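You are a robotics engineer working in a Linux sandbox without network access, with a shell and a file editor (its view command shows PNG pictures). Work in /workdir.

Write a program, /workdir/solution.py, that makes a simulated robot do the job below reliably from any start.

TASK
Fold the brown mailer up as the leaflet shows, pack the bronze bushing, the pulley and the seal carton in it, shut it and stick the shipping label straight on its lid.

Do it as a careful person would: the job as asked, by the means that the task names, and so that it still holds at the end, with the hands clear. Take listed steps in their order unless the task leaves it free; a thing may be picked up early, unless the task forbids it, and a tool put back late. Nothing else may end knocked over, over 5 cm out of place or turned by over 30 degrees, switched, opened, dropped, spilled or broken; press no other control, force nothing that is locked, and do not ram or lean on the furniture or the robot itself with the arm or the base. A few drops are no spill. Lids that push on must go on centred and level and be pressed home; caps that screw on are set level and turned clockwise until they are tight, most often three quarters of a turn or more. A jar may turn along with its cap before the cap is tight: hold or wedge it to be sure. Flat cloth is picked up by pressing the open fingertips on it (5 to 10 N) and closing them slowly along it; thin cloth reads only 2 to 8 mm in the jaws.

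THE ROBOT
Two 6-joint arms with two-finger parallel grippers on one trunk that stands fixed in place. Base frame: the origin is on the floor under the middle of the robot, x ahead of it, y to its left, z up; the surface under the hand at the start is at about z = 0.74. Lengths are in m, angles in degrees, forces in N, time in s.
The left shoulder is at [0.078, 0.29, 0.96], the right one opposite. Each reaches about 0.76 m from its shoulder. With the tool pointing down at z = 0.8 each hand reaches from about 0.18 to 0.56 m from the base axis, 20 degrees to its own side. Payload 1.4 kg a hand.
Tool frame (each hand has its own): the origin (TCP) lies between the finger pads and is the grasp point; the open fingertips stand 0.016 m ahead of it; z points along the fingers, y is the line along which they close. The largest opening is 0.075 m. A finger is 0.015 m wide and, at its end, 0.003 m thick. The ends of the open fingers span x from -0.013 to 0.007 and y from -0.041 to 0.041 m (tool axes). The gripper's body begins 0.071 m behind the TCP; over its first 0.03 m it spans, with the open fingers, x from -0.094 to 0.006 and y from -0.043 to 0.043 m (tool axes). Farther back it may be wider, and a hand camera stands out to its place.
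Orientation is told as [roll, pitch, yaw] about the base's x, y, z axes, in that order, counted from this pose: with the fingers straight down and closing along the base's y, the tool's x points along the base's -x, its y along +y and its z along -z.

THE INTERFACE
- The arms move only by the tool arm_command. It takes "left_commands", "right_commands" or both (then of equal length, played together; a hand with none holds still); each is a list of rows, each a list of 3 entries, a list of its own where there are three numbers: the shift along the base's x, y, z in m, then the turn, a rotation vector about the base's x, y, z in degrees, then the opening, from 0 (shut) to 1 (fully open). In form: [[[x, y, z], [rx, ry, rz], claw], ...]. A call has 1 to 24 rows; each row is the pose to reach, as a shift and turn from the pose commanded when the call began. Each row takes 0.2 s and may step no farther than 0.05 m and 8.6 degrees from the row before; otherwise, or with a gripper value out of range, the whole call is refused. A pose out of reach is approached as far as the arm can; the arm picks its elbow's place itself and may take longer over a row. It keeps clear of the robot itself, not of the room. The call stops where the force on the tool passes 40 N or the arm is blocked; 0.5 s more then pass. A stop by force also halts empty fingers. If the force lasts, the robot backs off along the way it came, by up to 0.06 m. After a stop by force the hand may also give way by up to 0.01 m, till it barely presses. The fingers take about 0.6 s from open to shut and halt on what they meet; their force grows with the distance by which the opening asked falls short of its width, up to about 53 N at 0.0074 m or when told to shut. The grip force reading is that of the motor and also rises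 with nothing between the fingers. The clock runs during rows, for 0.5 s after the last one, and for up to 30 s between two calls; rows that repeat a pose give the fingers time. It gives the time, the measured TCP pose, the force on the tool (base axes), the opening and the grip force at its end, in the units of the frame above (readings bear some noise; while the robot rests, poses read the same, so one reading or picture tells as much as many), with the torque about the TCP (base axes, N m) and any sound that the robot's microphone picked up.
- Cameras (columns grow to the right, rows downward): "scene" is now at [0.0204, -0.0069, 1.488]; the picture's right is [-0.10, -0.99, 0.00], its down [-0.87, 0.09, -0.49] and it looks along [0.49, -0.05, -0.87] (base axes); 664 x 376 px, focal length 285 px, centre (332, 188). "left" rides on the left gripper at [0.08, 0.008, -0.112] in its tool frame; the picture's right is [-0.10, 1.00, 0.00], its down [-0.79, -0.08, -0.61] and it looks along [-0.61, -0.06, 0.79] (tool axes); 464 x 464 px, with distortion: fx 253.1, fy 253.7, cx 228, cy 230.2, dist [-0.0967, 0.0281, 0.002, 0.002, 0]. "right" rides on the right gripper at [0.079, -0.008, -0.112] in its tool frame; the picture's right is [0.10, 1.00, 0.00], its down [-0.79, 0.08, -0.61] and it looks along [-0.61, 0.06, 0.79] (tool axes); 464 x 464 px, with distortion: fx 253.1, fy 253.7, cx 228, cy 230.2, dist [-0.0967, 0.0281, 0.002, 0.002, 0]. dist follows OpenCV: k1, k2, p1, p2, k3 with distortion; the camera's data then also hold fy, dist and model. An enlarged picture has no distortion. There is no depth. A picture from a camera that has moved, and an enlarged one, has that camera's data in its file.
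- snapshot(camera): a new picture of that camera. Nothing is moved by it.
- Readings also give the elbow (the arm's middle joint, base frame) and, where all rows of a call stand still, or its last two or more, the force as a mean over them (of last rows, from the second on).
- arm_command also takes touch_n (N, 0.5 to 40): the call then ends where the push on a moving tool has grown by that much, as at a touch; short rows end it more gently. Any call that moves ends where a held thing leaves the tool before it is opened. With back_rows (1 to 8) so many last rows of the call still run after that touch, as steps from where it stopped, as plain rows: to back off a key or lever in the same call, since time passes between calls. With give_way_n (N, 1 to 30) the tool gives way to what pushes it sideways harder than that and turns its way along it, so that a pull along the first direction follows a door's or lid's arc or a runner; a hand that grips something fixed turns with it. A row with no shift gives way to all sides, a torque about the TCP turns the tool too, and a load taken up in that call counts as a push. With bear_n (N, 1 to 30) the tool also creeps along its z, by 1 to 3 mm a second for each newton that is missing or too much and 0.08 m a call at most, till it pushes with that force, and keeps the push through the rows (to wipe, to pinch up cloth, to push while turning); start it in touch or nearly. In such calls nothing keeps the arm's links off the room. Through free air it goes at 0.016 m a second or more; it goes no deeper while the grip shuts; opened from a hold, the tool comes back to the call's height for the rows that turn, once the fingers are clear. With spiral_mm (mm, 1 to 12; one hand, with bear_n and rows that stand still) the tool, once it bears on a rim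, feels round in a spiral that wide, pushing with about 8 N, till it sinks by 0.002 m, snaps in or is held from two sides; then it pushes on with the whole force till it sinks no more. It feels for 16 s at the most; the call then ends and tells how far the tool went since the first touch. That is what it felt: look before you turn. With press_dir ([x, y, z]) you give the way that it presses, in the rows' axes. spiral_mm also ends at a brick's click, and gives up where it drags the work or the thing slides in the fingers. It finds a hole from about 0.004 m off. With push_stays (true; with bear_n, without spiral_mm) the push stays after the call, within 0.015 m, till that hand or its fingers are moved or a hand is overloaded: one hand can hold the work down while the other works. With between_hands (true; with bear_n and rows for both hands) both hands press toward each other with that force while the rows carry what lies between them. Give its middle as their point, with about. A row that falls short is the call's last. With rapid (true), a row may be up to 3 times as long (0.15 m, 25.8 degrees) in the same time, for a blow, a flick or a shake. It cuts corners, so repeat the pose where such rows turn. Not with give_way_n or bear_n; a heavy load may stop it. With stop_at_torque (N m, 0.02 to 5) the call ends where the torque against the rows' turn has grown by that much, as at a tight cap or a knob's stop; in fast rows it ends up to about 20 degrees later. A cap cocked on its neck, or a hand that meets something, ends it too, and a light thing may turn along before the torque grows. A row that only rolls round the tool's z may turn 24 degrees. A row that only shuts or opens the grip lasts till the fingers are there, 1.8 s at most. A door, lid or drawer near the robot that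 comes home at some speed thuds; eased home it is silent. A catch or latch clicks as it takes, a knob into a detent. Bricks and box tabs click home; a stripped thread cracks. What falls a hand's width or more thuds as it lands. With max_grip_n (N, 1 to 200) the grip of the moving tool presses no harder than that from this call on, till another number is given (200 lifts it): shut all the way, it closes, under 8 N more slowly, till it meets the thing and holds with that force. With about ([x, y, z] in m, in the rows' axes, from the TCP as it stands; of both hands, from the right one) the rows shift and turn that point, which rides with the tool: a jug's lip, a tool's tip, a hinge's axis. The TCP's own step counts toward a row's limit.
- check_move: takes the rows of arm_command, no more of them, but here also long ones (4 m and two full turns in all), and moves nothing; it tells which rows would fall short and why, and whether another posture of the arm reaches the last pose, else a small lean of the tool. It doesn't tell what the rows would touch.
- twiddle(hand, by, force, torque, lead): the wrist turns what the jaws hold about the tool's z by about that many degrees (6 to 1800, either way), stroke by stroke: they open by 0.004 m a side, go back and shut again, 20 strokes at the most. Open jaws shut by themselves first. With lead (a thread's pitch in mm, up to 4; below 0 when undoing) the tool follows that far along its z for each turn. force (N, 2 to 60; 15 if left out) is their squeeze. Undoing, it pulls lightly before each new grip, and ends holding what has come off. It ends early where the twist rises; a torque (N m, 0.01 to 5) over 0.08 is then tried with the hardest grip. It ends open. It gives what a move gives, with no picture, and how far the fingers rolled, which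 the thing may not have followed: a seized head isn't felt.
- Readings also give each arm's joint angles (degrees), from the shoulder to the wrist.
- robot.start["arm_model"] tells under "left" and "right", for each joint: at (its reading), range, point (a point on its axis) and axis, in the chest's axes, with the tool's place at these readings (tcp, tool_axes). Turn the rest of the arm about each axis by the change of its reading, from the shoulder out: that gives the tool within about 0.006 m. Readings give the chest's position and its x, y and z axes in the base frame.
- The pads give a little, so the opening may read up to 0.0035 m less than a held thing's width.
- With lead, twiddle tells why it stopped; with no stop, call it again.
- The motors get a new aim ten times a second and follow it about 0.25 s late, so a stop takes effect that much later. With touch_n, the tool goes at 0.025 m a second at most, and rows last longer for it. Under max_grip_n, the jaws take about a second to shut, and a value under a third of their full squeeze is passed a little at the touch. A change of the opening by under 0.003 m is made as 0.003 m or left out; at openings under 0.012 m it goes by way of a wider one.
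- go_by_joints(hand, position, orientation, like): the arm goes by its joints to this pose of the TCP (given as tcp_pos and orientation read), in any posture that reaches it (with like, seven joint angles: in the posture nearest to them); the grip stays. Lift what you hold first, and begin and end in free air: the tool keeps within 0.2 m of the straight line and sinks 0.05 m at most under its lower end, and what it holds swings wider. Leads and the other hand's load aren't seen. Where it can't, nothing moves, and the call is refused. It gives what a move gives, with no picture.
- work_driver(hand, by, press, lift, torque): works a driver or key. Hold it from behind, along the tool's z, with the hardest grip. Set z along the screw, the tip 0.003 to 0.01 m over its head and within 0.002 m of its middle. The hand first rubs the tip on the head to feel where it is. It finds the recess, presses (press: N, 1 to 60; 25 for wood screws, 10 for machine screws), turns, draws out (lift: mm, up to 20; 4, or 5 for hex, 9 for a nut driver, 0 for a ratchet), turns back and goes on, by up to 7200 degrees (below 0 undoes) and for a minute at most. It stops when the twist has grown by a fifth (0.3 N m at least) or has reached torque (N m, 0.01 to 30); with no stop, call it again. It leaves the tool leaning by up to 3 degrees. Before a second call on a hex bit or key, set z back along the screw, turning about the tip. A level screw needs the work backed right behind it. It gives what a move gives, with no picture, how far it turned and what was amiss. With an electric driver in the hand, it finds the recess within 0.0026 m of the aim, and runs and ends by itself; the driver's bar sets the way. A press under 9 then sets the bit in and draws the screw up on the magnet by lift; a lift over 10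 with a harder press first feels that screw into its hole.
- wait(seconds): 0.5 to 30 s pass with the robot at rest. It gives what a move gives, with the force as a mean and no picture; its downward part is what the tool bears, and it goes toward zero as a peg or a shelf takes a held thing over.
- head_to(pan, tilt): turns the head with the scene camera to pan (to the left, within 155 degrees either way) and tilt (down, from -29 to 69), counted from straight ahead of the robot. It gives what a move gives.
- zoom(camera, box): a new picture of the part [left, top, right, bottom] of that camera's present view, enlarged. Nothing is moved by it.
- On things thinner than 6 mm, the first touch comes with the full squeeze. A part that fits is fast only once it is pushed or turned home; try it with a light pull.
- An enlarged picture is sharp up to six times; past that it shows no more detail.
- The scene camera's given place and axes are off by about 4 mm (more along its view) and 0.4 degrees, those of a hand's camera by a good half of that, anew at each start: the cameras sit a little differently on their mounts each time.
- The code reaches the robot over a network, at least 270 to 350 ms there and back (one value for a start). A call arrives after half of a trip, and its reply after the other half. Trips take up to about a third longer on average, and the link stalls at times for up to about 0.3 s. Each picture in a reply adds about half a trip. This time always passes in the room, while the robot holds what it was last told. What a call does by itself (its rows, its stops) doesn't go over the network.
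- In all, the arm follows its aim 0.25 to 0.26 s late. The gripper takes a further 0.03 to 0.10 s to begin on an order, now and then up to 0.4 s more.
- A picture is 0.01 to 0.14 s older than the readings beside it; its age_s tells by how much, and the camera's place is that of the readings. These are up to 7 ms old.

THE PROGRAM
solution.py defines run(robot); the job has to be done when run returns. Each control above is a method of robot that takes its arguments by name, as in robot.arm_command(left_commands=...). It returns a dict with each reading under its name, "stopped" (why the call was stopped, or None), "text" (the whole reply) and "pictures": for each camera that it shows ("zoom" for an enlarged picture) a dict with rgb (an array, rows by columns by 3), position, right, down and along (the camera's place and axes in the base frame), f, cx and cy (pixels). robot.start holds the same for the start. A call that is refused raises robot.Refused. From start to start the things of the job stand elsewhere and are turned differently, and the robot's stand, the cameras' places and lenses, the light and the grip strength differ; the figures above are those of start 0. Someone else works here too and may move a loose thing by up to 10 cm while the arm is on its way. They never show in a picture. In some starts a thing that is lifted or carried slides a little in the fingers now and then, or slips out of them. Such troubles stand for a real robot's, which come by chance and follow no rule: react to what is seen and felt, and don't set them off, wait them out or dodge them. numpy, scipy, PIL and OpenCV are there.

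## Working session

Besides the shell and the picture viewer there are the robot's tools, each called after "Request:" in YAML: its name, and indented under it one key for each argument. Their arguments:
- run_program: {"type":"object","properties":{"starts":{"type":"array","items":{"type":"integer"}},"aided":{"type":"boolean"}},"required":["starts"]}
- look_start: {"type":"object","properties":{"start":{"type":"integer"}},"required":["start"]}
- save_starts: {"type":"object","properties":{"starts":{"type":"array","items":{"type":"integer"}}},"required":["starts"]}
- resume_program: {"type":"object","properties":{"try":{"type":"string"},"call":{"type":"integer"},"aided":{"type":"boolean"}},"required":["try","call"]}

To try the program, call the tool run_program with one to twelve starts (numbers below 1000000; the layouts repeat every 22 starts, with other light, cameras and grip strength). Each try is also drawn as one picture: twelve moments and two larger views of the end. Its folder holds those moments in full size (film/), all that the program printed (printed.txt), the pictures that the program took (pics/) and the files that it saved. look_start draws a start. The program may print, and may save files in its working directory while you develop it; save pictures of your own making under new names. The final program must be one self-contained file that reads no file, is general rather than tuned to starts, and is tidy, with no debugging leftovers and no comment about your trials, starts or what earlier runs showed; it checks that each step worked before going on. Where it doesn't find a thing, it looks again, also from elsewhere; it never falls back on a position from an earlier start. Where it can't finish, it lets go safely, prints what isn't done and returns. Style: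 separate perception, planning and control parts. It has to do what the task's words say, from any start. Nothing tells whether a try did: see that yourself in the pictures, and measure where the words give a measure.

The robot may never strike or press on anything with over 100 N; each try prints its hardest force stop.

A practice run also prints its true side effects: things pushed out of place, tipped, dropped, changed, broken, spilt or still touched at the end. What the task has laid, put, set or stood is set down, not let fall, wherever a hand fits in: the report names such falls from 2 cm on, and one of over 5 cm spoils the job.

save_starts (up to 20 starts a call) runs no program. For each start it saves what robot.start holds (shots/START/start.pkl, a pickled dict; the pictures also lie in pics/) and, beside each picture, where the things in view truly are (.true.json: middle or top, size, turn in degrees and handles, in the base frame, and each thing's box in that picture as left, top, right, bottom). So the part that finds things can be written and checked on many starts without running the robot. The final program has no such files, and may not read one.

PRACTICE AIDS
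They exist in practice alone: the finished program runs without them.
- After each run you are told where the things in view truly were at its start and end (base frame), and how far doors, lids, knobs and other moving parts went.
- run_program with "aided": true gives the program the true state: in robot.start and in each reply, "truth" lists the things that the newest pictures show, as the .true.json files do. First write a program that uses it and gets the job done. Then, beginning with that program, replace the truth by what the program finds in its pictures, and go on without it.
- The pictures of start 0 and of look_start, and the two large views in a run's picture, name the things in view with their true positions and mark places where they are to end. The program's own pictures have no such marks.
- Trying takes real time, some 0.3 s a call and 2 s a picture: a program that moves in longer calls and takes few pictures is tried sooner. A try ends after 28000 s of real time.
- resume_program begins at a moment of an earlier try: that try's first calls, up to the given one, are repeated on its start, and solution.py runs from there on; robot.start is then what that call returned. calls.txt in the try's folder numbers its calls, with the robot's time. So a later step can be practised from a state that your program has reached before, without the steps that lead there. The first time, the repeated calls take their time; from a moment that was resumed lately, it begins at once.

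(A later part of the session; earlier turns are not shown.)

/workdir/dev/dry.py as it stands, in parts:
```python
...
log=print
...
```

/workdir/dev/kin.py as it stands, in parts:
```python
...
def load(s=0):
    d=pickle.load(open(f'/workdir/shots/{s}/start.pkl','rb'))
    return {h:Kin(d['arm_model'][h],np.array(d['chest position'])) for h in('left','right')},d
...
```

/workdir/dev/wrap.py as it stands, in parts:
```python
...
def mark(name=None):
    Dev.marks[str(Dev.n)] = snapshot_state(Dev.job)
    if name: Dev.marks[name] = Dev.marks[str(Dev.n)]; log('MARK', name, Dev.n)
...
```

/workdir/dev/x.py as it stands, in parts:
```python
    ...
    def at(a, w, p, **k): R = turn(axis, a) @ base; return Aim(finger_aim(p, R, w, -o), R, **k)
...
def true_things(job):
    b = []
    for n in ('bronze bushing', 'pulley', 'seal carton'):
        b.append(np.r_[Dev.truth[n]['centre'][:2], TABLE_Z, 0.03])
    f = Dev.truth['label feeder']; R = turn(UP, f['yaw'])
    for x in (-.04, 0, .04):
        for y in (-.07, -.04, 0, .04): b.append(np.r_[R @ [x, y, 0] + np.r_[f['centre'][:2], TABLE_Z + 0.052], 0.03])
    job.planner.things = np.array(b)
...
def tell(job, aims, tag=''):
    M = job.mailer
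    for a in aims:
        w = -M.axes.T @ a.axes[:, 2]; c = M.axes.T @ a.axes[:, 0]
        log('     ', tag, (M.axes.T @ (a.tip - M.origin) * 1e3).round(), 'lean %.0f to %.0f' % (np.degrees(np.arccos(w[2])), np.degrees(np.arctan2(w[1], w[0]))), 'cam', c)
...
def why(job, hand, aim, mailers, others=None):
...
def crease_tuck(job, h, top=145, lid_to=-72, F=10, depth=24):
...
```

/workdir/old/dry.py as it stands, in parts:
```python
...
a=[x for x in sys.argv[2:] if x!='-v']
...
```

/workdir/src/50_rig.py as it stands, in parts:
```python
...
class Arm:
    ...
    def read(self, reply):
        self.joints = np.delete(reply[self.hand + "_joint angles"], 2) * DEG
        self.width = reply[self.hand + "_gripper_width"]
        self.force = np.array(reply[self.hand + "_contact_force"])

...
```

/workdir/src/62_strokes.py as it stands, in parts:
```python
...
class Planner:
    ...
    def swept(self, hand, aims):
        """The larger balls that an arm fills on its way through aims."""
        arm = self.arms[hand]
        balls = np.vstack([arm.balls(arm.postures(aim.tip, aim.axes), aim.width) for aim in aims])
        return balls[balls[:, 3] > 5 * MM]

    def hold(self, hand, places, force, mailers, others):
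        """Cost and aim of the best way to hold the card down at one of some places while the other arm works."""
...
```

```bash
cd /workdir; cat dev/x.py; cat dev/e28.py
```

```text
def finger_aim(place, axes, width, side):
    "middle of the fingertips when the finger on the given side has its pad's tip at a place"
    return place - axes[:, 1] * np.sign(axes[:, 1] @ side) * width / 2
def reach_to(job, hand, tip, axes, width=0.0, up=0.08):
    job.rig.swing({hand: Aim(tip + up * UP, axes, width)})
def press(job, hand, tip, axes, force, up=0.08):
    rig = job.rig
    reach_to(job, hand, tip, axes, None if False else 0.0, up); rig.move(hand, Aim(tip + 6 * MM * UP), hold=2); rig.settle(hand)
    rig.move(hand, Aim(tip), Aim(push=-force * UP), step=3 * MM, hold=1)
def let_go(job, hand, up=0.08, away=None):
    aim = job.rig.arms[hand].aim(); job.rig.move(hand, Aim(), Aim(aim.tip + (up * UP if away is None else away)))
def pinch_lift(job, hand, hinge, out, length, cam, tilt=42, pitch=0, grip=12, force=22, gap=7, inward=0):
    rig, M = job.rig, job.mailer; o = M.way(*out, 0); axis = np.cross(o, UP); w0 = min(JAW_SPAN, (length + 2 * gap) * MM)
    place = M.at(*hinge, 2.8) - o * (w0 - length * MM) / 2
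    base = leaning(M.way(*cam, 0), pitch, M.way(*cam, 0))
    def at(a, w, p, **k): R = turn(axis, a) @ base; return Aim(finger_aim(p, R, w, -o), R, **k)
    rig.swing({hand: at(-3, w0, place + 0.07 * UP, width=w0)})
    rig.move(hand, at(-3, w0, place + 0.006 * UP), hold=2); rig.settle(hand); show(hand, 'hover')
    down = -force * UP
    rig.move(hand, at(-3, w0, place), Aim(push=down), step=3 * MM, hold=1); show(hand, 'pressed')
    rig.move(hand, Aim(width=0.02, push=down), hold=6, max_grip_n=grip); w = rig.arms[hand].width; place = place + o * (w0 - w) / 2; show(hand, 'pinched')
    rig.move(hand, *[at(a, w, place, push=down - inward * o) for a in np.linspace(0, tilt, 6)], spin=8, hold=1); ang('lifted'); show(hand)
    peek(hinge[0], hinge[1], 20, 0.12)
    rig.move(hand, Aim(width=JAW_SPAN, push=down), hold=1, max_grip_n=200)
    rig.move(hand, at(tilt, w, place + 0.01 * UP), at(10, w, place + 0.07 * UP)); ang('rest')
def relook(job, shift=0.008, r=0.26, **folds):
    job.belief.expect_place(shift, 3)
    for k, (a, s) in folds.items(): job.belief.expect_fold(k.replace('_', ' '), s, a)
    return job.eyes.update([peek(0, 40, 30, r)], reaches=(12, 8, 5, 3, 2))
def true_place(job, off=(0.009, 0.001)):
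    m = Dev.truth['brown mailer']; job.belief.mean[[0, 1, 5]] = m['centre'][0] + off[0], m['centre'][1] + off[1], m['yaw'] * DEG; return job.mailer
def now(name): return Dev.now.get(name, np.nan)
def true_things(job):
    b = []
    for n in ('bronze bushing', 'pulley', 'seal carton'):
        b.append(np.r_[Dev.truth[n]['centre'][:2], TABLE_Z, 0.03])
    f = Dev.truth['label feeder']; R = turn(UP, f['yaw'])
    for x in (-.04, 0, .04):
        for y in (-.07, -.04, 0, .04): b.append(np.r_[R @ [x, y, 0] + np.r_[f['centre'][:2], TABLE_Z + 0.052], 0.03])
    job.planner.things = np.array(b)
def set_folds(job, **k):
    for n, a in k.items(): job.belief.expect_fold(n.replace('_', ' '), 2, a)
def true_folds(job):
    for n, a in Dev.now.items():
        if n in CREASES: job.belief.expect_fold(n, 1.0, a)
def tell(job, aims, tag=''):
    M = job.mailer
    for a in aims:
        w = -M.axes.T @ a.axes[:, 2]; c = M.axes.T @ a.axes[:, 0]
        log('     ', tag, (M.axes.T @ (a.tip - M.origin) * 1e3).round(), 'lean %.0f to %.0f' % (np.degrees(np.arccos(w[2])), np.degrees(np.arctan2(w[1], w[0]))), 'cam', c)
def wait(job, s):
    if 'DRY' not in globals(): job.rig.take(job.rig.robot.wait(seconds=s))
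def arc_touches(M, crease, spot, angles, moment, also=lambda a: {}):
    P = PANELS[crease]; r = abs(np.cross(P.axis, np.r_[spot, 0] * MM - P.pivot)[2]); out = []
    for a in angles:
        m = M.folded({crease: a, **also(a)})
        out.append(Touch(m.on_panel(crease, *spot, -1.4), [m], m.face(crease), moment(a) / r))
    return out
def touch_on(M, name, spot, folds, force=0):
    m = M.folded(folds); return Touch(m.on_panel(name, *spot, -1.4), [m], m.face(name), force)
def home(job):
    for h in HANDS: job.travel(h, ready_aim(h))
def idle(job,hand): return job.planner.swept(hand,[rest_aim(hand)])
def back_wall(job, hold_s=6, F=20):
    rig=job.rig; P=job.planner; M=job.mailer; X=-60; t0=M.angles['tuck flap']; soft={'left lid wing':25,'left back ear':25}
    T=[Touch(M.at(-90,262,6),[M],back=0.05),Touch(M.at(-90,262,6),[M]),Touch(M.at(-64,260,6),[M])]
    T+=[touch_on(M,'tuck flap',(X,252),{'back wall':a,'lid':.45*a,'tuck flap':t0+a,**soft},0.3) for a in (10,20,30)]
    T+=[touch_on(M,'lid',(X-10,165),{'back wall':42,'lid':12,**soft},0.7)]
    T+=arc_touches(M,'back wall',(-72,106),[55,70,90,110,130,140,150,158],lambda a:0.003*(0.45*a+3),lambda a:{'lid':min(0,90-a),'tuck flap':t0,**(soft if a<120 else {})})
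    c,aims=P.stroke('left',T,idle(job,'right')); log('stroke',c); tell(job,aims[::4]+aims[-1:])
    c,hold=P.hold('right',[M.at(x,-24,2.8) for x in (-20,0,20)],F,[M,M.folded({'back wall':160,'lid':-58,'tuck flap':t0})],P.swept('left',aims[7:])); log('hold',c); tell(job,[hold]); why(job,'right',hold,[M],P.swept('left',aims))
    job.hold_down('right',hold,F)
    h='left'; job.travel(h,aims[0]); rig.approach(h,aims[1]); show(h); mark('ready1')
    rig.move(h,*aims[2:7],step=10*MM); ang(); off=lead(job,h,aims[7:12]); crease_wall(job,h,'back wall',aims[12:],T[12:],off,hold_s); peek(0,30,50,.18)
    rig.move(h,*[a._replace(push=NO_PUSH) for a in aims[:6:-1]],step=15*MM); ang()
    set_folds(job,back_wall=90,lid=-30,left_back_ear=-44,right_back_ear=-44)
    a=rig.arms[h].aim(); rig.move(h,Aim(a.tip+M.way(-.07,0,0.01))); ang()
    job.let_go('right'); home(job); ang()
    relook(job,shift=.012,back_wall=(90,6),lid=(-30,8),left_back_ear=(-44,4),right_back_ear=(-44,4),tuck_flap=(20,5)); mark('back')
def front_wall(job, hold_s=5, X=10, F=22):
    rig=job.rig; P=job.planner; M=job.mailer; a0=M.angles['front wall']
    T=arc_touches(M,'front wall',(X,-103),[30,45,60,75,90,110,130,140,150,158],lambda a:0.003*(0.45*a+3),lambda a:{n:np.interp(a,[134,160],[0,-75]) for n in ('left front ear','right front ear')})
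    T[:3]=[t._replace(mailers=[M.folded({'front wall':a})]) for t,a in zip(T,(50,62,72))]
    edge=51.7+63*cos(a0)
    T=[Touch(M.at(X,-edge-12,7),[M],back=0.05),Touch(M.at(X,-edge-12,7),[M]),Touch(M.at(X,-edge+10,8),[M.folded({'front wall':40})],M.way(0,1,0),0.5)]+T
    c,aims=P.stroke('right',T,idle(job,'left')); log('stroke',c)
    c,hold=P.hold('left',[M.at(x,y,2.8) for x in (-70,-58) for y in (24,31)],F,[t.mailers[0] for t in T[6:]],P.swept('right',aims)); log('hold',c); tell(job,[hold])
    c,aims=P.stroke('right',T,P.swept('left',[hold])); log('stroke',c); tell(job,aims[::3])
    why(job,'left',hold,[t.mailers[0] for t in T],P.swept('right',aims)); job.hold_down('left',hold,F); ang('held')
    h='right'; job.travel(h,aims[0]); rig.approach(h,aims[1]); show(h); mark('ready2')
    rig.move(h,aims[2],step=8*MM,hold=2); ang(); show(h); rig.move(h,*aims[3:5],step=8*MM); ang(); show(h)
    off=lead(job,h,aims[5:10]); crease_wall(job,h,'front wall',aims[10:],T[10:],off,hold_s); peek(0,0,30,.15)
    rig.move(h,*[a._replace(push=NO_PUSH) for a in aims[:4:-1]],step=15*MM); a=rig.arms[h].aim(); rig.move(h,Aim(a.tip-0.06*a.axes[:,2])); ang()
    set_folds(job,front_wall=90,left_front_ear=-44,right_front_ear=-44); job.let_go('left'); home(job)
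    ang(); relook(job,shift=.012,front_wall=(90,6),back_wall=(90,5),left_front_ear=(-44,4),right_front_ear=(-44,4)); mark('front')
def coming(touch, far=0.07): return [touch._replace(back=far*k, force=0) for k in (1, .65, .35, .15)]
def ear_touches(M, side, end, top=168, r=36):
    sx = -1 if side == 'left' else 1; sy = -1 if end == 'front' else 1; name = '%s %s ear' % (side, end); a0 = M.angles[name]; wall=end+' wall'; T=[]
    for a,rr in ((a0-38,50),(a0-22,42)):
        t = touch_on(M, name, (sx * (90 + rr), sy * (51.7 + 17)), {name:a}); T.append(t._replace(mailers=[M,M.folded({name:a0-(10 if rr>45 else 0),wall:M.angles[wall]-4})]))
    for a in np.linspace(a0-4, top, int((top - a0) / 15) + 2):
        t = touch_on(M, name, (sx * (90 + r), sy * (51.7 + np.interp(a,[0,90,150],[17,30,20]))), {name:a}, (0.45 * max(a, 0) + 6) / r * (a>a0))
        ear = a + np.interp(a,[0,70],[25,0])
        T.append(t._replace(mailers=[M.folded({name:ear}), M.folded({name:ear, wall:np.interp(a,[0,50,110,150],[M.angles[wall],93,93,78])})][:1+(a>0)]))
    return name, coming(T[0]) + T
def why(job, hand, aim, mailers, others=None):
    "what limits a pose"
    arm=job.rig.arms[hand]; q=arm.postures(aim.tip,aim.axes); B=arm.balls(q,aim.width or 0.0); n=len(hand_balls(0)); far=B[B[:,3]>2.5*MM]
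    d={}
    for name in NAMES:
        v=min((m.distance(far[:n,:3],[name])-far[:n,3]).min() for m in mailers)
        if v<0.008: d[SHORT(name)]=round(v*1e3)
    o=job.rig.arms[other(hand)].balls() if others is None else others
    log('      why',d,'margin %.0f'%arm.chain.margin(q),'body %.0f'%(room_to_body(B[:n+5]).min()*1e3),'arm %.0f'%(gap_between(B,o)*1e3),'table %.0f'%((far[:,2]-far[:,3]).min()*1e3-740),(q/DEG).round())
def limited(v, size): return v * min(1, size / max(np.linalg.norm(v), 1e-9))
def lead(job, hand, aims, offset=NO_PUSH, step=10*MM, limit=0.02, gain=0.7):
    for aim in aims:
        job.rig.move(hand, aim._replace(tip=aim.tip + offset), step=step, hold=1)
        miss = aim.tip - job.rig.arms[hand].pose()[0]; offset = limited(offset + gain * miss, limit)
        ang('miss %s' % (job.mailer.axes.T @ miss * 1e3).round())
    return offset
def fold_reached(job, hand, crease):
    "the angle at which the fingertips hold a panel, and how far from the crease they touch it"
    m = job.mailer.folded({crease: 0}); P = PANELS[crease]; R, s = m.frames[crease]
    tip, axes = job.rig.arms[hand].pose(); v = (tip - s) @ R - P.pivot
    out = np.cross(UP, P.axis); a = np.degrees(np.arctan2(v[2], v @ out)) % 360; r = np.hypot(v[2], v @ out)
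    return round(a + np.degrees(0.007 / r)), round(r*1e3)
def crease_wall(job, hand, crease, aims, T, offset, hold_s):
    rig = job.rig
    for a, t, f in zip(aims, T, (12, 18, 20)):
        offset = offset - t.toward * (offset @ t.toward)
        rig.move(hand, a._replace(tip=a.tip + offset, push=f * t.toward), step=8*MM, hold=2); ang((f, fold_reached(job, hand, crease)))
    for f in (24, 28, 32):
        wait(job, 2); ang((f, fold_reached(job, hand, crease))); show(hand)
        if fold_reached(job, hand, crease)[0] > 158: break
        rig.move(hand, Aim(push=f * t.toward), hold=1)
    wait(job, hold_s); ang((f, fold_reached(job, hand, crease)))
def nudge(job, h, wall, x, to, z=48, hold_s=0):
    rig=job.rig; P=job.planner; M=job.mailer; sy=-1 if wall=='front wall' else 1; a0=M.angles[wall]; s=np.sign(to-a0)
    T=[]
    for a in (a0-s*14, a0, (a0+to)/2, to):
        m=M.folded({wall:a}); T.append(Touch(m.on_panel(wall,x,sy*(51.7+z),-1.4*s), [M.folded({wall:min(a,a0) if s<0 else max(a,a0)})], s*m.face(wall), 1.0*(a==to)))
    T=coming(T[0],.05)+T
    c,aims=P.stroke(h,T); log('nudge',c); tell(job,aims[4:5])
    job.travel(h,aims[0]); rig.move(h,*aims[1:4]); rig.approach(h,aims[4]); rig.move(h,*aims[5:],step=5*MM,hold=2); ang('nudged'); show(h)
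    if hold_s: wait(job,hold_s)
    rig.move(h,*aims[5::-1],step=10*MM); true_folds(job); ang()
def hold_for(job,o,x,F=15,others=None):
    M=job.mailer; c,hold=job.planner.hold(o,[M.at(x,y,2.8) for y in (-15,15)],F,[M],idle(job,other(o)) if others is None else others); log('hold',c); job.hold_down(o,hold,F)
def fold_ear(job, side, end, top=168, F=15, hold_s=0.5, keep=False):
    rig=job.rig; P=job.planner; M=job.mailer; h=side; o=other(h); sx=1 if side=='left' else -1; wall=end+' wall'
    name,T=ear_touches(M,side,end,top=top)
    if not rig.arms[o].row.push.any():
        c,aims=P.stroke(h,T,idle(job,o))
        c,hold=P.hold(o,[M.at(sx*x,y,2.8) for x in (60,) for y in (-15,15)],F,[M],P.swept(h,aims)); log('hold',c); tell(job,[hold]); job.hold_down(o,hold,F)
    if M.angles[wall]>90: nudge(job,h,wall,-sx*55,74)
    if 'DRY' not in globals(): true_place(job)
    M=job.mailer; name,T=ear_touches(M,side,end,top=top); c,aims=P.stroke(h,T); log(name,'stroke',c); tell(job,aims[1::5]+aims[-1:])
    job.travel(h,aims[0]); rig.move(h,*aims[1:4]); rig.approach(h,aims[4]); show(h); ang()
    rig.move(h,*aims[5:12],step=10*MM,hold=1); ang(); show(h)
    rig.move(h,*aims[12:16],step=10*MM,hold=1); ang(); show(h)
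    rig.move(h,*aims[16:],step=10*MM,hold=3); ang(); show(h)
    if hold_s: wait(job,hold_s)
    rig.move(h,*[a._replace(push=NO_PUSH) for a in aims[:-8:-1]],step=12*MM,hold=1)
    a=rig.arms[h].aim(); rig.move(h,Aim(a.tip-0.07*a.axes[:,2])); true_folds(job); ang('rest'); mark(side+end)
    if 'DRY' in globals(): job.belief.expect_fold(name,1,92)
    if not keep: job.let_go(o)
def moved(M, xy, yaw):
    p=M.placement.copy(); p[:2]=xy; p[5]=yaw*DEG; return Mailer(p,[M.angles[n]*DEG for n in CREASES])
def shift_box(job, xy, yaw, hands=HANDS):
    rig=job.rig; P=job.planner; M=job.mailer.folded({'front wall':90}); sw=wrap(yaw-M.yaw); n=max(2,int(abs(sw)/10)+2)
    Ms=[moved(M,M.origin[:2]+s*(np.array(xy)-M.origin[:2]),M.yaw+s*sw) for s in np.linspace(0,1,n)]; opts=[]
    for h in hands:
        G=[(x,cam,lean) for x in (-40,-25,25,40) for cam in (-1,1) for lean in (-35,-20,0,20,35)]
        c=np.max([P.costs(h,np.array([m.at(x,-51.7,40) for x,_,_ in G]),np.array([m.tool((sin(l),0,cos(l)),(cam,0,0)) for _,cam,l in G]),0.04,[m],idle(job,other(h)))[0] for m in Ms],0)
        opts.append((c.min(),h,G[c.argmin()]))
    c,h,(x,cam,l)=min(opts); log('shift',c,h,x,cam,l)
    aims=[Aim(m.at(x,-51.7,40),m.tool((sin(l),0,cos(l)),(cam,0,0))) for m in Ms]
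    job.travel(h,Aim(aims[0].tip-0.05*aims[0].axes[:,2],aims[0].axes,0.04)); rig.approach(h,aims[0]); show(h)
    rig.move(h,Aim(width=0.0),hold=8,max_grip_n=15); show(h); ang('gripped')
    rig.move(h,*[a._replace(tip=a.tip+0.004*UP) for a in aims],aims[-1],hold=2); show(h); ang('moved')
    job.belief.expect_place(0.005,2,xy,yaw); set_folds(job,front_wall=88)
    rig.move(h,Aim(width=0.04),hold=2,max_grip_n=200); rig.move(h,Aim(aims[-1].tip-0.06*aims[-1].axes[:,2])); ang('free'); return h
def plan_pinch(job, crease, spots, out, length, tilts, hands=HANDS, force=22):
    P=job.planner; M=job.mailer; o=M.way(*out,0); axis=np.cross(o,UP); w=length*MM; opts=[]
    for h in hands:
        G=[(s,cam,p) for s in spots for cam in (-1,1) for p in range(-30,46,10)]
        base=np.array([leaning(cam*axis,p,cam*axis) for _,cam,p in G]); places=np.array([M.at(*s,2.8) for s,_,_ in G])
        def cost(a):
            R=turn(axis,a)@base; tips=places+(turn(axis,a)@o)*w/2+0.004*UP
            c,q=P.costs(h,tips,R,w+0.004,[M.folded({crease:a-3})],idle(job,other(h)))
            return c+[strain(CHAINS[h],j,-force*UP) if v<100 else 0 for v,j in zip(c,q)]
        c0=np.maximum(cost(0),cost(20))+np.array([(p/30)**2 for _,_,p in G])
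        for t in tilts:
            c=np.maximum(c0,cost(t))+(max(tilts)-t)/6; opts.append((round(c.min(),1),h,t,G[c.argmin()]))
    return sorted(opts)
def pinch_auto(job, crease, spots, out, length, tilts=(36,44,52), hands=HANDS, force=22, **k):
    c,h,t,(s,cam,p)=plan_pinch(job,crease,spots,out,length,tilts,hands,force)[0]; log('pinch',c,h,t,s,cam,p)
    pinch_lift(job,h,s,out,length,cam*np.cross([*out,0],UP)[:2],tilt=t,pitch=p,force=force,**k); job.belief.expect_fold(crease,4,0.5*(t-6)); return h
def chain(side,o,t,i): return {side+' outer wall':o,side+' wall top':t,side+' inner wall':i}
def roll_plan(job, side, h, others, y=-22):
    P=job.planner; M=job.mailer; sx=-1 if side=='left' else 1; name=side+' inner wall'; i0=M.angles[name]+M.angles[side+' wall top']
    edge=163+62.6*cos(i0); inward=M.way(-sx,0,0); start=Touch(M.at(sx*(edge+10),y,7),[M],inward)
    T=coming(start,0.05)[::2]+[start]
    T+=[Touch(M.at(sx*(edge-np.interp(i0,[12,25],[5,13])),y,7),[M.folded(chain(side,0,0,i0+8))],inward)]
    S=[(6,2,i0+8,45),(14,4,i0+10,45),(24,7,30,44),(36,10,32,41),(48,12,34,37),(60,14,36,32),(70,16,36,27),(80,19,36,22),(88,22,36,18)]
    for o,t,i,r in S:
        c=touch_on(M,name,(sx*(163+r),y),chain(side,o,t,i),40/r)
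        T.append(c._replace(mailers=[M.folded(chain(side,o,t,i+np.interp(o,[6,40],[20,0])))]))
    T[:7]=[t._replace(attitudes=ATTITUDES[ATTITUDES[:,:,2]@inward>sin(30)]) for t in T[:7]]
    A=np.array([M.tool((0,-sin(l),cos(l)),(0,cam,0)) for l in (0,7,14) for cam in (-1,1)])
    end=M.folded(chain(side,90,90,90)); ok=P.costs(h,np.tile(M.at(sx*90,y,24),(len(A),1)),A,0.016,[end],others)[0]
    T[-1]=T[-1]._replace(attitudes=A[ok<ok.min()+2])
    c,aims=P.stroke(h,T,others); log('roll',c,ok.min()); return c,aims
def roll(job, side, F=20, y=-22, grip=25):
    rig=job.rig; P=job.planner; M=job.mailer; h=side; o=other(h); sx=-1 if side=='left' else 1
    c,aims=roll_plan(job,side,h,idle(job,o),y); tell(job,aims[2::3]+aims[-1:]); A=aims[-1].axes
    def jaws(xi,z,xo,fx=0,fz=0): return Aim(M.at(sx*(xi+xo)/2,y,z),A,(xo-xi)*MM,M.way(sx*fx,0,fz))
    x0,_,z0=M.axes.T@(aims[-1].tip-M.origin)/MM*[sx,1,1]
    over=[jaws(x0,z0,x0+w,-1.5,-2) for w in (12,24,36)]
    press=[jaws(x,z,112,-1.5,fz) for x,z,fz in ((78,76,-4),(78,69,-5),(77,62,-5))]
    down=[jaws(x,z,xo,fx,fz) for x,z,xo,fx,fz in ((72,54,110,0,-3),(68,44,108,0,-2),(68,30,104,0,-1),(68,18,101,0,0),(68,9,100,0,0))]
    c,hold=P.hold(o,[M.at(-sx*x,v,2.8) for x in (50,) for v in (-15,15)],F,[M],P.swept(h,aims+over+press+down)); log('hold',c); tell(job,[hold]); job.hold_down(o,hold,F)
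    job.travel(h,aims[0]); rig.move(h,aims[1]); rig.approach(h,aims[2]); show(h); mark('entry')
    rig.move(h,aims[3],step=8*MM,hold=1); ang(); show(h)
    for part in (aims[4:5],aims[5:7],aims[7:10],aims[10:]): rig.move(h,*part,step=12*MM,hold=1); ang(); show(h)
    if 'DRY' not in globals() and now(side+' outer wall')<60: raise Failure('slipped')
    rig.move(h,*over,hold=1); ang('open'); show(h); mark('open')
    off=NO_PUSH
    for a in press: off=lead(job,h,[a],off,step=4*MM); show(h)
    def go(tag,*a,**k): rig.move(h,*a,may_slip=3,**k); ang(tag); show(h)
    for part in (down[:1],down[1:2],down[2:]): go('down',*part,step=6*MM,hold=1)
    mark('down'); go('in',jaws(76,8,98),step=4*MM,hold=1)
    go('shut',Aim(width=0.0),hold=7,max_grip_n=grip); mark('shut'); clicks=rig.clicks
    for g in (12,15,10):
        c=rig.arms[h].pose()[0]; c[2]=TABLE_Z+0.006
        go('open',Aim(width=0.02),Aim(c+0.022*UP),step=6*MM,hold=1,max_grip_n=200)
        go('grip',Aim(width=0.0),hold=7,max_grip_n=g); go('slide',Aim(c,push=-(2*g+2)*UP),Aim(),step=4*MM,hold=1)
        if rig.clicks>clicks: break
    go('opened',Aim(width=0.03),hold=1,max_grip_n=200); go('out',jaws(74,95,104)); true_folds(job); job.let_go(o)
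def resync(job,h):
    if 'DRY' in globals(): return
    a=job.rig.arms[h]; q=a.joints.copy(); r=Dev.last
    job.rig.take(job.rig.robot.go_by_joints(hand=h,position=list(r[h+'_tcp_pos']),orientation=list(r[h+'_orientation']))); a.row=Row(q,q,a.row.width,NO_PUSH,np.zeros(6))
def wing_touches(M, side, r=42, Y=159):
    sx=-1 if side=='left' else 1; name=side+' lid wing'; a0=M.angles[name]; l0=M.angles['lid']; T=[]
    for a in (a0-40,a0-20): T.append(touch_on(M,name,(sx*(82+r),Y),{name:a})._replace(mailers=[M]))
    for a,l in [(a,np.interp(a-a0,[0,17,50,85,135],[l0,-20,-12,-12,-26])) for a in np.linspace(a0,135,9)]+[(150,-34),(163,-42),(172,-50),(172,-54)]:
        t=touch_on(M,name,(sx*(82+r),Y),{name:a,'lid':l},(0.5*max(a,0)+8)/r*(a>a0))
        T.append(t._replace(mailers=[M.folded({name:a+np.interp(a,[0,70],[25,0]),'lid':l})]))
    return name, coming(T[0])+T
def fold_wing(job, side, F=15, keep=False):
    rig=job.rig; P=job.planner; M=job.mailer; h=side; o=other(h); sx=1 if side=='left' else -1
    name,T=wing_touches(M,side)
    if not rig.arms[o].row.push.any():
        c,aims=P.stroke(h,T,idle(job,o))
        c,hold=P.hold(o,[M.at(sx*x,y,2.8) for x in (45,) for y in (-25,-10)],F,[M],P.swept(h,aims)); log('hold',c); tell(job,[hold]); job.hold_down(o,hold,F)
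    c,aims=P.stroke(h,T); log(name,'stroke',c); tell(job,aims[1::4]+aims[-1:])
    job.travel(h,aims[0]); rig.move(h,*aims[1:4]); rig.approach(h,aims[4]); show(h); ang()
    for part in (aims[5:8],aims[8:10],aims[10:12],aims[12:15],aims[15:17],aims[17:]): rig.move(h,*part,step=10*MM,hold=1); ang(); show(h)
    rig.move(h,*[a._replace(push=NO_PUSH) for a in aims[:-10:-1]],step=12*MM,hold=1)
    a=rig.arms[h].aim(); rig.move(h,Aim(a.tip-0.07*a.axes[:,2])); true_folds(job); ang('rest'); mark(side+'wing')
    if 'DRY' in globals(): job.belief.expect_fold(name,1,96)
    if not keep: job.let_go(o)
def crease_tuck(job, h, top=145, lid_to=-72, F=10, depth=24):
    rig=job.rig; P=job.planner; M=job.mailer; o=other(h); t0=M.angles['tuck flap']; l0=M.angles['lid']; sx=1 if h=='right' else -1
    Ms=[M.folded({'tuck flap':t0+s*(top-t0),'lid':l0+min(1,1.3*s)*(lid_to-l0)}) for s in np.linspace(0,1,9)]
    def grip(m,x,cam,l,back=0):
        R=m.frames['tuck flap'][0]; return Aim(m.on_panel('tuck flap',x,271.8-depth)+back*R@[sin(l),cos(l),0],tool_axes(-R@[sin(l),cos(l),0],R@[cam*cos(l),-cam*sin(l),0]))
    G=[(sx*x,cam,sx*l) for x in (-15,0,20) for cam in (-1,1) for l in (30,38,45,52,60)]
    def best(others):
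        C=np.array([P.costs(h,*map(np.array,zip(*[grip(m,*g,b)[:2] for g in G])),0.03 if m is Ms[0] else 0.006,[m],others)[0] for m,b in [(Ms[0],.035)]+[(m,0) for m in Ms+[M.folded({'tuck flap':0.53*(top-6),'lid':l0-3})]]]); c=C.max(0); g=G[c.argmin()]
        log('tuck',C[:,c.argmin()],g); return g,[grip(m,*g) for m in Ms]
    g,aims=best(idle(job,o))
    c,hold=P.hold(o,[M.at(-sx*90,y,64.6) for y in (-25,0)],F,[M],P.swept(h,[a._replace(width=0.) for a in aims])); log('hold',c); tell(job,[hold])
    g,aims=best(P.swept(o,[hold])); tell(job,aims[::4]); job.hold_down(o,hold,F); show(o)
    job.travel(h,grip(Ms[0],*g,.035)._replace(width=0.04)); rig.approach(h,aims[0]); show(h)
    rig.move(h,Aim(width=0.0),hold=8,max_grip_n=25); show(h); ang('gripped')
    aims=[a._replace(push=-m.face('lid')*2.5*min(1,k/5)) for k,(a,m) in enumerate(zip(aims,Ms))]
    for part in (aims[1:4],aims[4:7],aims[7:]): rig.move(h,*part,hold=1,spin=7); ang(); show(h)
    peek(0,40,80,.17)
    m=M.folded({'tuck flap':0.53*(top-6),'lid':l0-3}); rig.move(h,*aims[7:5:-1],grip(m,*g),hold=1,spin=7); ang(); show(h)
    a=rig.arms[h].aim(); rig.move(h,Aim(width=0.03),hold=2,max_grip_n=200); rig.move(h,Aim(a.tip-0.05*a.axes[:,2])); true_folds(job); ang('rest')
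    if 'DRY' in globals(): set_folds(job,tuck_flap=74)
def plan_rim(job, hand, ys, F, mailers, others):
    P=job.planner; M=job.mailer; sx=1 if hand=='right' else -1
    G=[(y,out,along,cam) for y in ys for out in (22,30,38) for along in (-20,-10,0,10) for cam in (-1,1)]
    A=np.array([M.tool((sx*np.tan(out*DEG),np.tan(along*DEG),1),(0,cam,0)) for _,out,along,cam in G])
    tips=np.array([tips_for(Touch(M.at(sx*89.5,g[0],65.9),None,-UP),a) for g,a in zip(G,A)])
    c,q=P.costs(hand,tips,A,0.0,mailers,others); c=c+[strain(CHAINS[hand],j,-F*UP) if v<100 else 0 for v,j in zip(c,q)]
    k=c.argmin(); log('rim',round(c[k],1),G[k]); return c[k],Aim(tips[k],A[k],0.0)
def hold_rim(job, hand, aim, F):
    rig=job.rig; M=job.mailer; sx=1 if hand=='right' else -1
    job.travel(hand,aim._replace(tip=aim.tip-0.04*aim.axes[:,2]+0.01*UP)); rig.approach(hand,aim._replace(tip=aim.tip+5*MM*UP)); show(hand,'hover')
    rig.move(hand,Aim(aim.tip-3*MM*UP),step=4*MM,hold=1); show(hand,'touch')
    rig.move(hand,Aim(aim.tip,push=M.way(-0.15*sx*F,0,-F)),hold=1); show(hand,'press')
def shut_touches(M, x, r=38):
    l0,t0=M.angles['lid'],M.angles['tuck flap']
    S=[(l0,t0,0),(max(l0+12,5),t0+3,.5),(18,t0+9,1),(29,78,1.8),(38,89,2.4),(45,99,3),(50,108,3.3),(54,112,3.5),(59,112,3.5),(63,110,3.5)]
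    T=[]
    for l,t,f in S:
        c=touch_on(M,'tuck flap',(x,214.2+r),{'lid':l,'tuck flap':t},f); T.append(c._replace(mailers=[M.folded({'lid':l+4,'tuck flap':t+4})]))
    first=T[0]._replace(place=T[0].place-0.012*T[0].toward,mailers=[M])
    return coming(first,0.05)[::2]+[first]+T
def shut(job, h, F=12):
    rig=job.rig; P=job.planner; M=job.mailer; o=other(h); sx=1 if o=='right' else -1
    T=shut_touches(M,sx*20); c,aims=P.stroke(h,T,idle(job,o)); Ms=[t.mailers[0] for t in T[2::2]]+[M.folded({'lid':90,'tuck flap':92})]
    c,hold=plan_rim(job,o,(-30,-10,10),F,Ms,P.swept(h,aims))
    c,aims=P.stroke(h,T,P.swept(o,[hold])); log('shut',c); tell(job,aims[2::3]+aims[-1:])
    hold_rim(job,o,hold,F); job.travel(h,aims[0]); rig.move(h,aims[1]); rig.approach(h,aims[2]); show(h); mark('shutready')
    rig.move(h,*aims[3:6],step=10*MM,hold=1); ang(); show(h); off=NO_PUSH
    for a in aims[6:]: off=lead(job,h,[a],off); show(h)
    peek(0,0,50,.15); mark('entered')
    a=rig.arms[h].aim(); rig.move(h,Aim(a.tip+M.way(0,-.02,0)),Aim(a.tip+M.way(0,-.02,0)-0.05*a.axes[:,2]),step=8*MM,hold=2); ang('released'); peek(0,0,50,.15)
    set_folds(job,lid=66,tuck_flap=104); M=job.mailer
    T=[touch_on(M,'lid',(0,195),{'lid':l,'tuck flap':t},f) for l,t,f in ((55,104,0),(66,104,1),(78,99,3),(88,93,4),(90,92,8))]; T[0]=T[0]._replace(mailers=[M]); T=coming(T[0],.04)[::2]+T
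    c,aims=P.stroke(h,T); log('press',c); tell(job,aims[-1:]); job.travel(h,aims[0]); rig.move(h,*aims[1:4]); 
    for a in aims[4:]: rig.move(h,a,step=8*MM,hold=1); ang(); show(h)
    wait(job,2); ang(); job.let_go(h); ang('pressed'); job.let_go(o); ang(); set_folds(job,lid=88,tuck_flap=92)
def straddle(M, l, t, x, cam, side, nt=0, nl=0, r=None, s=54, back=0, width=None):
    r=np.interp(l,[0,30],[24,36]) if r is None else r
    m=M.folded({'lid':l,'tuck flap':t}); F=m.on_panel('tuck flap',x,214.2+r,-1.4); R=m.on_panel('lid',x,114.6+s,-1.4)
    least=np.interp(l,[0,30],[10,0])
    if R[2]<F[2]+0.058*sin(least): R=F+0.058*M.way(0,cos(least),sin(least))
    y=unit(R-F); X=M.way(1,0,0); z=np.cross(y,X); w=np.linalg.norm(R-F)
    if width: F=R-width*y; w=width
    A=tool_axes(z*cos(side)-X*sin(side),cam*(X*cos(side)+z*sin(side)))
    return Aim((F+R)/2-back*A[:,2],A,w,nt*m.face('tuck flap')+nl*m.face('lid')),m
def shut(job, hands=HANDS):
    rig=job.rig; P=job.planner; M=job.mailer; l0,t0=M.angles['lid'],M.angles['tuck flap']
    S=[(l0,t0,0,0),(max(l0+12,5),t0+3,.5,0),(18,t0+10,1,0),(29,80,2,0),(37,90,2.8,0),(44,100,3.2,1),(50,108,3.5,2.5),(54,112,3.5,3),(59,112,3.5,3),(64,110,3.5,3)]
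    G=[(h,x,cam,side) for h in hands for x in (0,) for cam in (-1,1) for side in (-20,-10,0,10,20)]
    def cost(g):
        A=[straddle(M,l0,t0,*g[1:],back=.025)]+[straddle(M,l,t,*g[1:]) for l,t,_,_ in S[::3]]
        return max(P.costs(g[0],a.tip[None]+0.004*UP,a.axes[None],a.width+.004,[m],idle(job,other(g[0])))[0][0] for a,m in A)+(g[3]/30)**2
    g=min(G,key=cost); h=g[0]; log('shut',g,cost(g)); aims=[straddle(M,l,t,*g[1:],nt,nl)[0] for l,t,nt,nl in S]; tell(job,aims[::3])
    job.travel(h,straddle(M,l0,t0,*g[1:],back=.025)[0]); rig.approach(h,straddle(M,l0,t0,*g[1:],back=.012)[0]); show(h); mark('shutready')
    rig.move(h,*aims[:2],step=10*MM,hold=1,may_slip=3); ang(); show(h)
    for a in aims[2:]: rig.move(h,a,step=8*MM,hold=1,may_slip=3); ang(); show(h)
    peek(0,0,50,.15); mark('entered')
    for l,nl in ((66,3),(76,4),(86,5),(91,8)): rig.move(h,straddle(M,l,105,*g[1:],0,nl,width=0.07,r=39-(l-64)*1.2)[0],step=8*MM,hold=1,may_slip=3); ang(); show(h)
    wait(job,2); ang(); job.let_go(h); ang('pressed'); set_folds(job,lid=88,tuck_flap=92)
def exp(job):
    true_things(job)
    shut(job); home(job); relook(job); mark('shut'); wait(job,10); ang()
```

```bash
cd /workdir
cat dev/e25.py dev/e26.py dev/dry.py dev/o.sh dev/o2.sh dev/mk.py; python3 - <<'E'
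import json
t=json.load(open('shots/5/pics/000_scene.true.json')) if False else None
import glob
print(glob.glob('shots/5/*'), glob.glob('shots/5/pics/*'))
E
```

```text
def exp(job):
    true_things(job)
    shift_box(job,(.345,.03),-90); home(job); relook(job); mark('shifted')
    fold_wing(job,'right'); home(job); relook(job); mark('wingR')
    fold_wing(job,'left'); home(job); relook(job); mark('wings')
    crease_tuck(job,'left',top=138); job.let_go('right'); home(job); relook(job); mark('tuck')
def exp(job):
    true_things(job)
    fold_wing(job,'left'); home(job); relook(job); mark('wings')
    crease_tuck(job,'left',top=138); job.let_go('right'); home(job); relook(job); mark('tuck')
"python3 dev/dry.py exp.py RUN MARK : reach/clearance check with an ideal robot"
import sys,os; sys.path.insert(0,'/workdir/dev'); import mk,pickle,numpy as np
sys.argv[1]=os.path.abspath(sys.argv[1]); os.chdir('/workdir/tmp')
src=mk.source(sys.argv[1]); exec(compile(src,'solution.py','exec'))
log=print
st=pickle.load(open('/workdir/shots/5/start.pkl','rb'))
class R:
    start=st
job=Dev.job=Job(R()); restore_state(job,mk.blob(*sys.argv[2:4])[1])
def play(s,rows,hold=0,**o):
    n=max(map(len,rows.values())); gap=1; mar=99; low=9
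    for k in range(n):
        for h,r in rows.items(): a=s.arms[h]; a.row=r[min(k,len(r)-1)]; a.joints=a.row.wanted; a.width=a.row.width; mar=min(mar,a.chain.margin(a.joints))
        B={h:a.chain.balls(a.joints+a.errors(a.joints,NO_PUSH),a.width)+np.r_[a.belief.mean[BASE_SHIFT[h]],0] for h,a in s.arms.items()}
        gap=min(gap,gap_between(*B.values())); low=min([low]+[(B[h][66:,2]-B[h][66:,3]).min()-TABLE_Z for h in rows])
    Dev.n+=1
    if gap<0.04 or mar<6 or low<0.015: print('   !',Dev.n,list(rows),n,'rows gap %.0f margin %.0f low %.0f'%(gap*1e3,mar,low*1e3),[a.joints/DEG for h,a in s.arms.items() if h in rows])
    return {}
Rig.play=play; Rig.settle=lambda *a,**k:None; Rig.turn_head=lambda *a:None
peek=ang=show=mark=lambda *a,**k:None
for n in ('update','close_view','survey','find_flat_blank'): setattr(Eyes,n,lambda *a,**k:1)
Rig.view=lambda *a,**k:None
DRY=True
exp(job); print('ok',Dev.n)
#!/bin/bash
# compact log
dev/out.sh "$@" | sed -e "s/'//g; s/: /=/g; s/, / /g" | grep -v '^ *route .* 0\.[0-9]$' | cut -c1-${W:-170}
#!/bin/bash
# compact log for the second half
W=400 dev/o.sh "$@" | grep -v "lean" | sed -E 's/ (lbe|lfe|rbe|rfe|lO|rO|lT|rT|lI|rI)=-?[0-9]+//g; s/\{(lbe|lfe|rbe|rfe|lO|rO|lT|rT|lI|rI)=-?[0-9]+/{/; s/\[0\.([0-9]+) (-?)0\.([0-9]+) 0\.74[0-9]*\]/\1,\2\3/' | cut -c1-130
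"python3 dev/mk.py exp.py [RUN MARK]: builds solution.py for an experiment"
import sys,glob,pickle
def source(exp): return ''.join(open(f).read() for f in sorted(glob.glob('/workdir/src/*.py')))+open('/workdir/dev/wrap.py').read()+open('/workdir/dev/x.py').read()+open(exp).read()
def blob(run,mark):
    d=(glob.glob('/workdir/runs/%s_*'%run)+glob.glob('/workdir/runs/%s'%run))[0]; return d,pickle.load(open(d+'/marks.pkl','rb'))[mark]
if __name__=='__main__':
    s=source(sys.argv[1])
    if len(sys.argv)>2:
        d,b=blob(*sys.argv[2:4]); s+='\nRESUME='+repr(b)+'\n'; print(d.split('/')[-1],'call',pickle.loads(b)['n'])
    compile(s,'solution.py','exec'); open('/workdir/solution.py','w').write(s)
['shots/5/start.pkl', 'shots/5/pics'] ['shots/5/pics/000_scene.png', 'shots/5/pics/000_left.json', 'shots/5/pics/000_left.png', 'shots/5/pics/000_scene.json', 'shots/5/pics/000_scene.true.json', 'shots/5/pics/000_right.true.json', 'shots/5/pics/000_right.png', 'shots/5/pics/000_left.true.json', 'shots/5/pics/000_right.json']
```

```bash
cd /workdir; python3 - <<'E'
s=open('dev/x.py').read()
s=s.replace("c,hold=P.hold(o,[M.at(-sx*90,y,64.6) for y in (-25,0)],F,[M],P.swept(h,[a._replace(width=0.) for a in aims])); log('hold',c); tell(job,[hold])",
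"c,hold=P.hold(o,[M.at(-sx*x,y,2.8) for x in (30,50) for y in (-25,-10)],F,[M],P.swept(h,[a._replace(width=0.) for a in aims])); log('hold',c); tell(job,[hold]); why(job,o,hold,[M],P.swept(h,[a._replace(width=0.) for a in aims]))")
s=s.replace("def crease_tuck(job, h, top=145, lid_to=-72, F=10, depth=24):","def crease_tuck(job, h, top=145, lid_to=-72, F=15, depth=24):")
open('dev/x.py','w').write(s)
E
cat > dev/e29.py <<'E'
def exp(job):
    true_things(job)
    crease_tuck(job,'left',top=138); mark('tuck')
E
time python3 dev/dry.py dev/e29.py 070 shifted; python3 -c "
import json
for t in json.load(open('shots/5/pics/000_scene.true.json')): print(t)
" | cut -c1-400 | grep -v 'mailer ' 
```

```text
tuck [0.2 0.2 0.9 0.9 0.9 0.9 0.9 1.  1.  1.1 1. ] (0, -1, -45)
hold 28.496926818431604
       [31. -5.  5.] lean 25 to -68 cam [-0.5 -0.8 -0.3]
      why {'b': 1, 'fw': -1, 'l': 7, 'rfe': 3, 'rbe': 7, 'rO': -1, 'rT': -4, 'rI': -3} margin 46 body 21 arm 11 table 4 [ 46.  34. 120.   6.  99.  72.]
tuck [0.2 0.2 1.2 1.2 1.2 1.2 1.2 1.2 1.3 1.3 1.2] (-20, -1, -52)
       [-20. 104. 185.] lean 53 to 172 cam [-0.6 -0.1 -0.8]
       [-20. 121. 151.] lean 55 to -164 cam [-0.6  0.3 -0.7]
       [-20. 114. 110.] lean 76 to -144 cam [-0.6  0.7 -0.3]
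    route right 1 0.0
    route left 1 0.2
   ! 367 ['left'] 5 rows gap 36 margin 15 low 89 [array([ 25.7,  37. , 145.2, -72.8,  62.8, -77.7])]
   ! 368 ['left'] 9 rows gap 36 margin 25 low 98 [array([ 24.8,   6.4, 134.3, -11.8,  56.9, -65.9])]
   ! 369 ['left'] 1 rows gap 37 margin 41 low 171 [array([ 24.8,   6.4, 134.3, -11.8,  56.9, -65.9])]
ok 370
time_s
things
real	0m1.817s
user	0m1.639s
sys	0m0.237s
```

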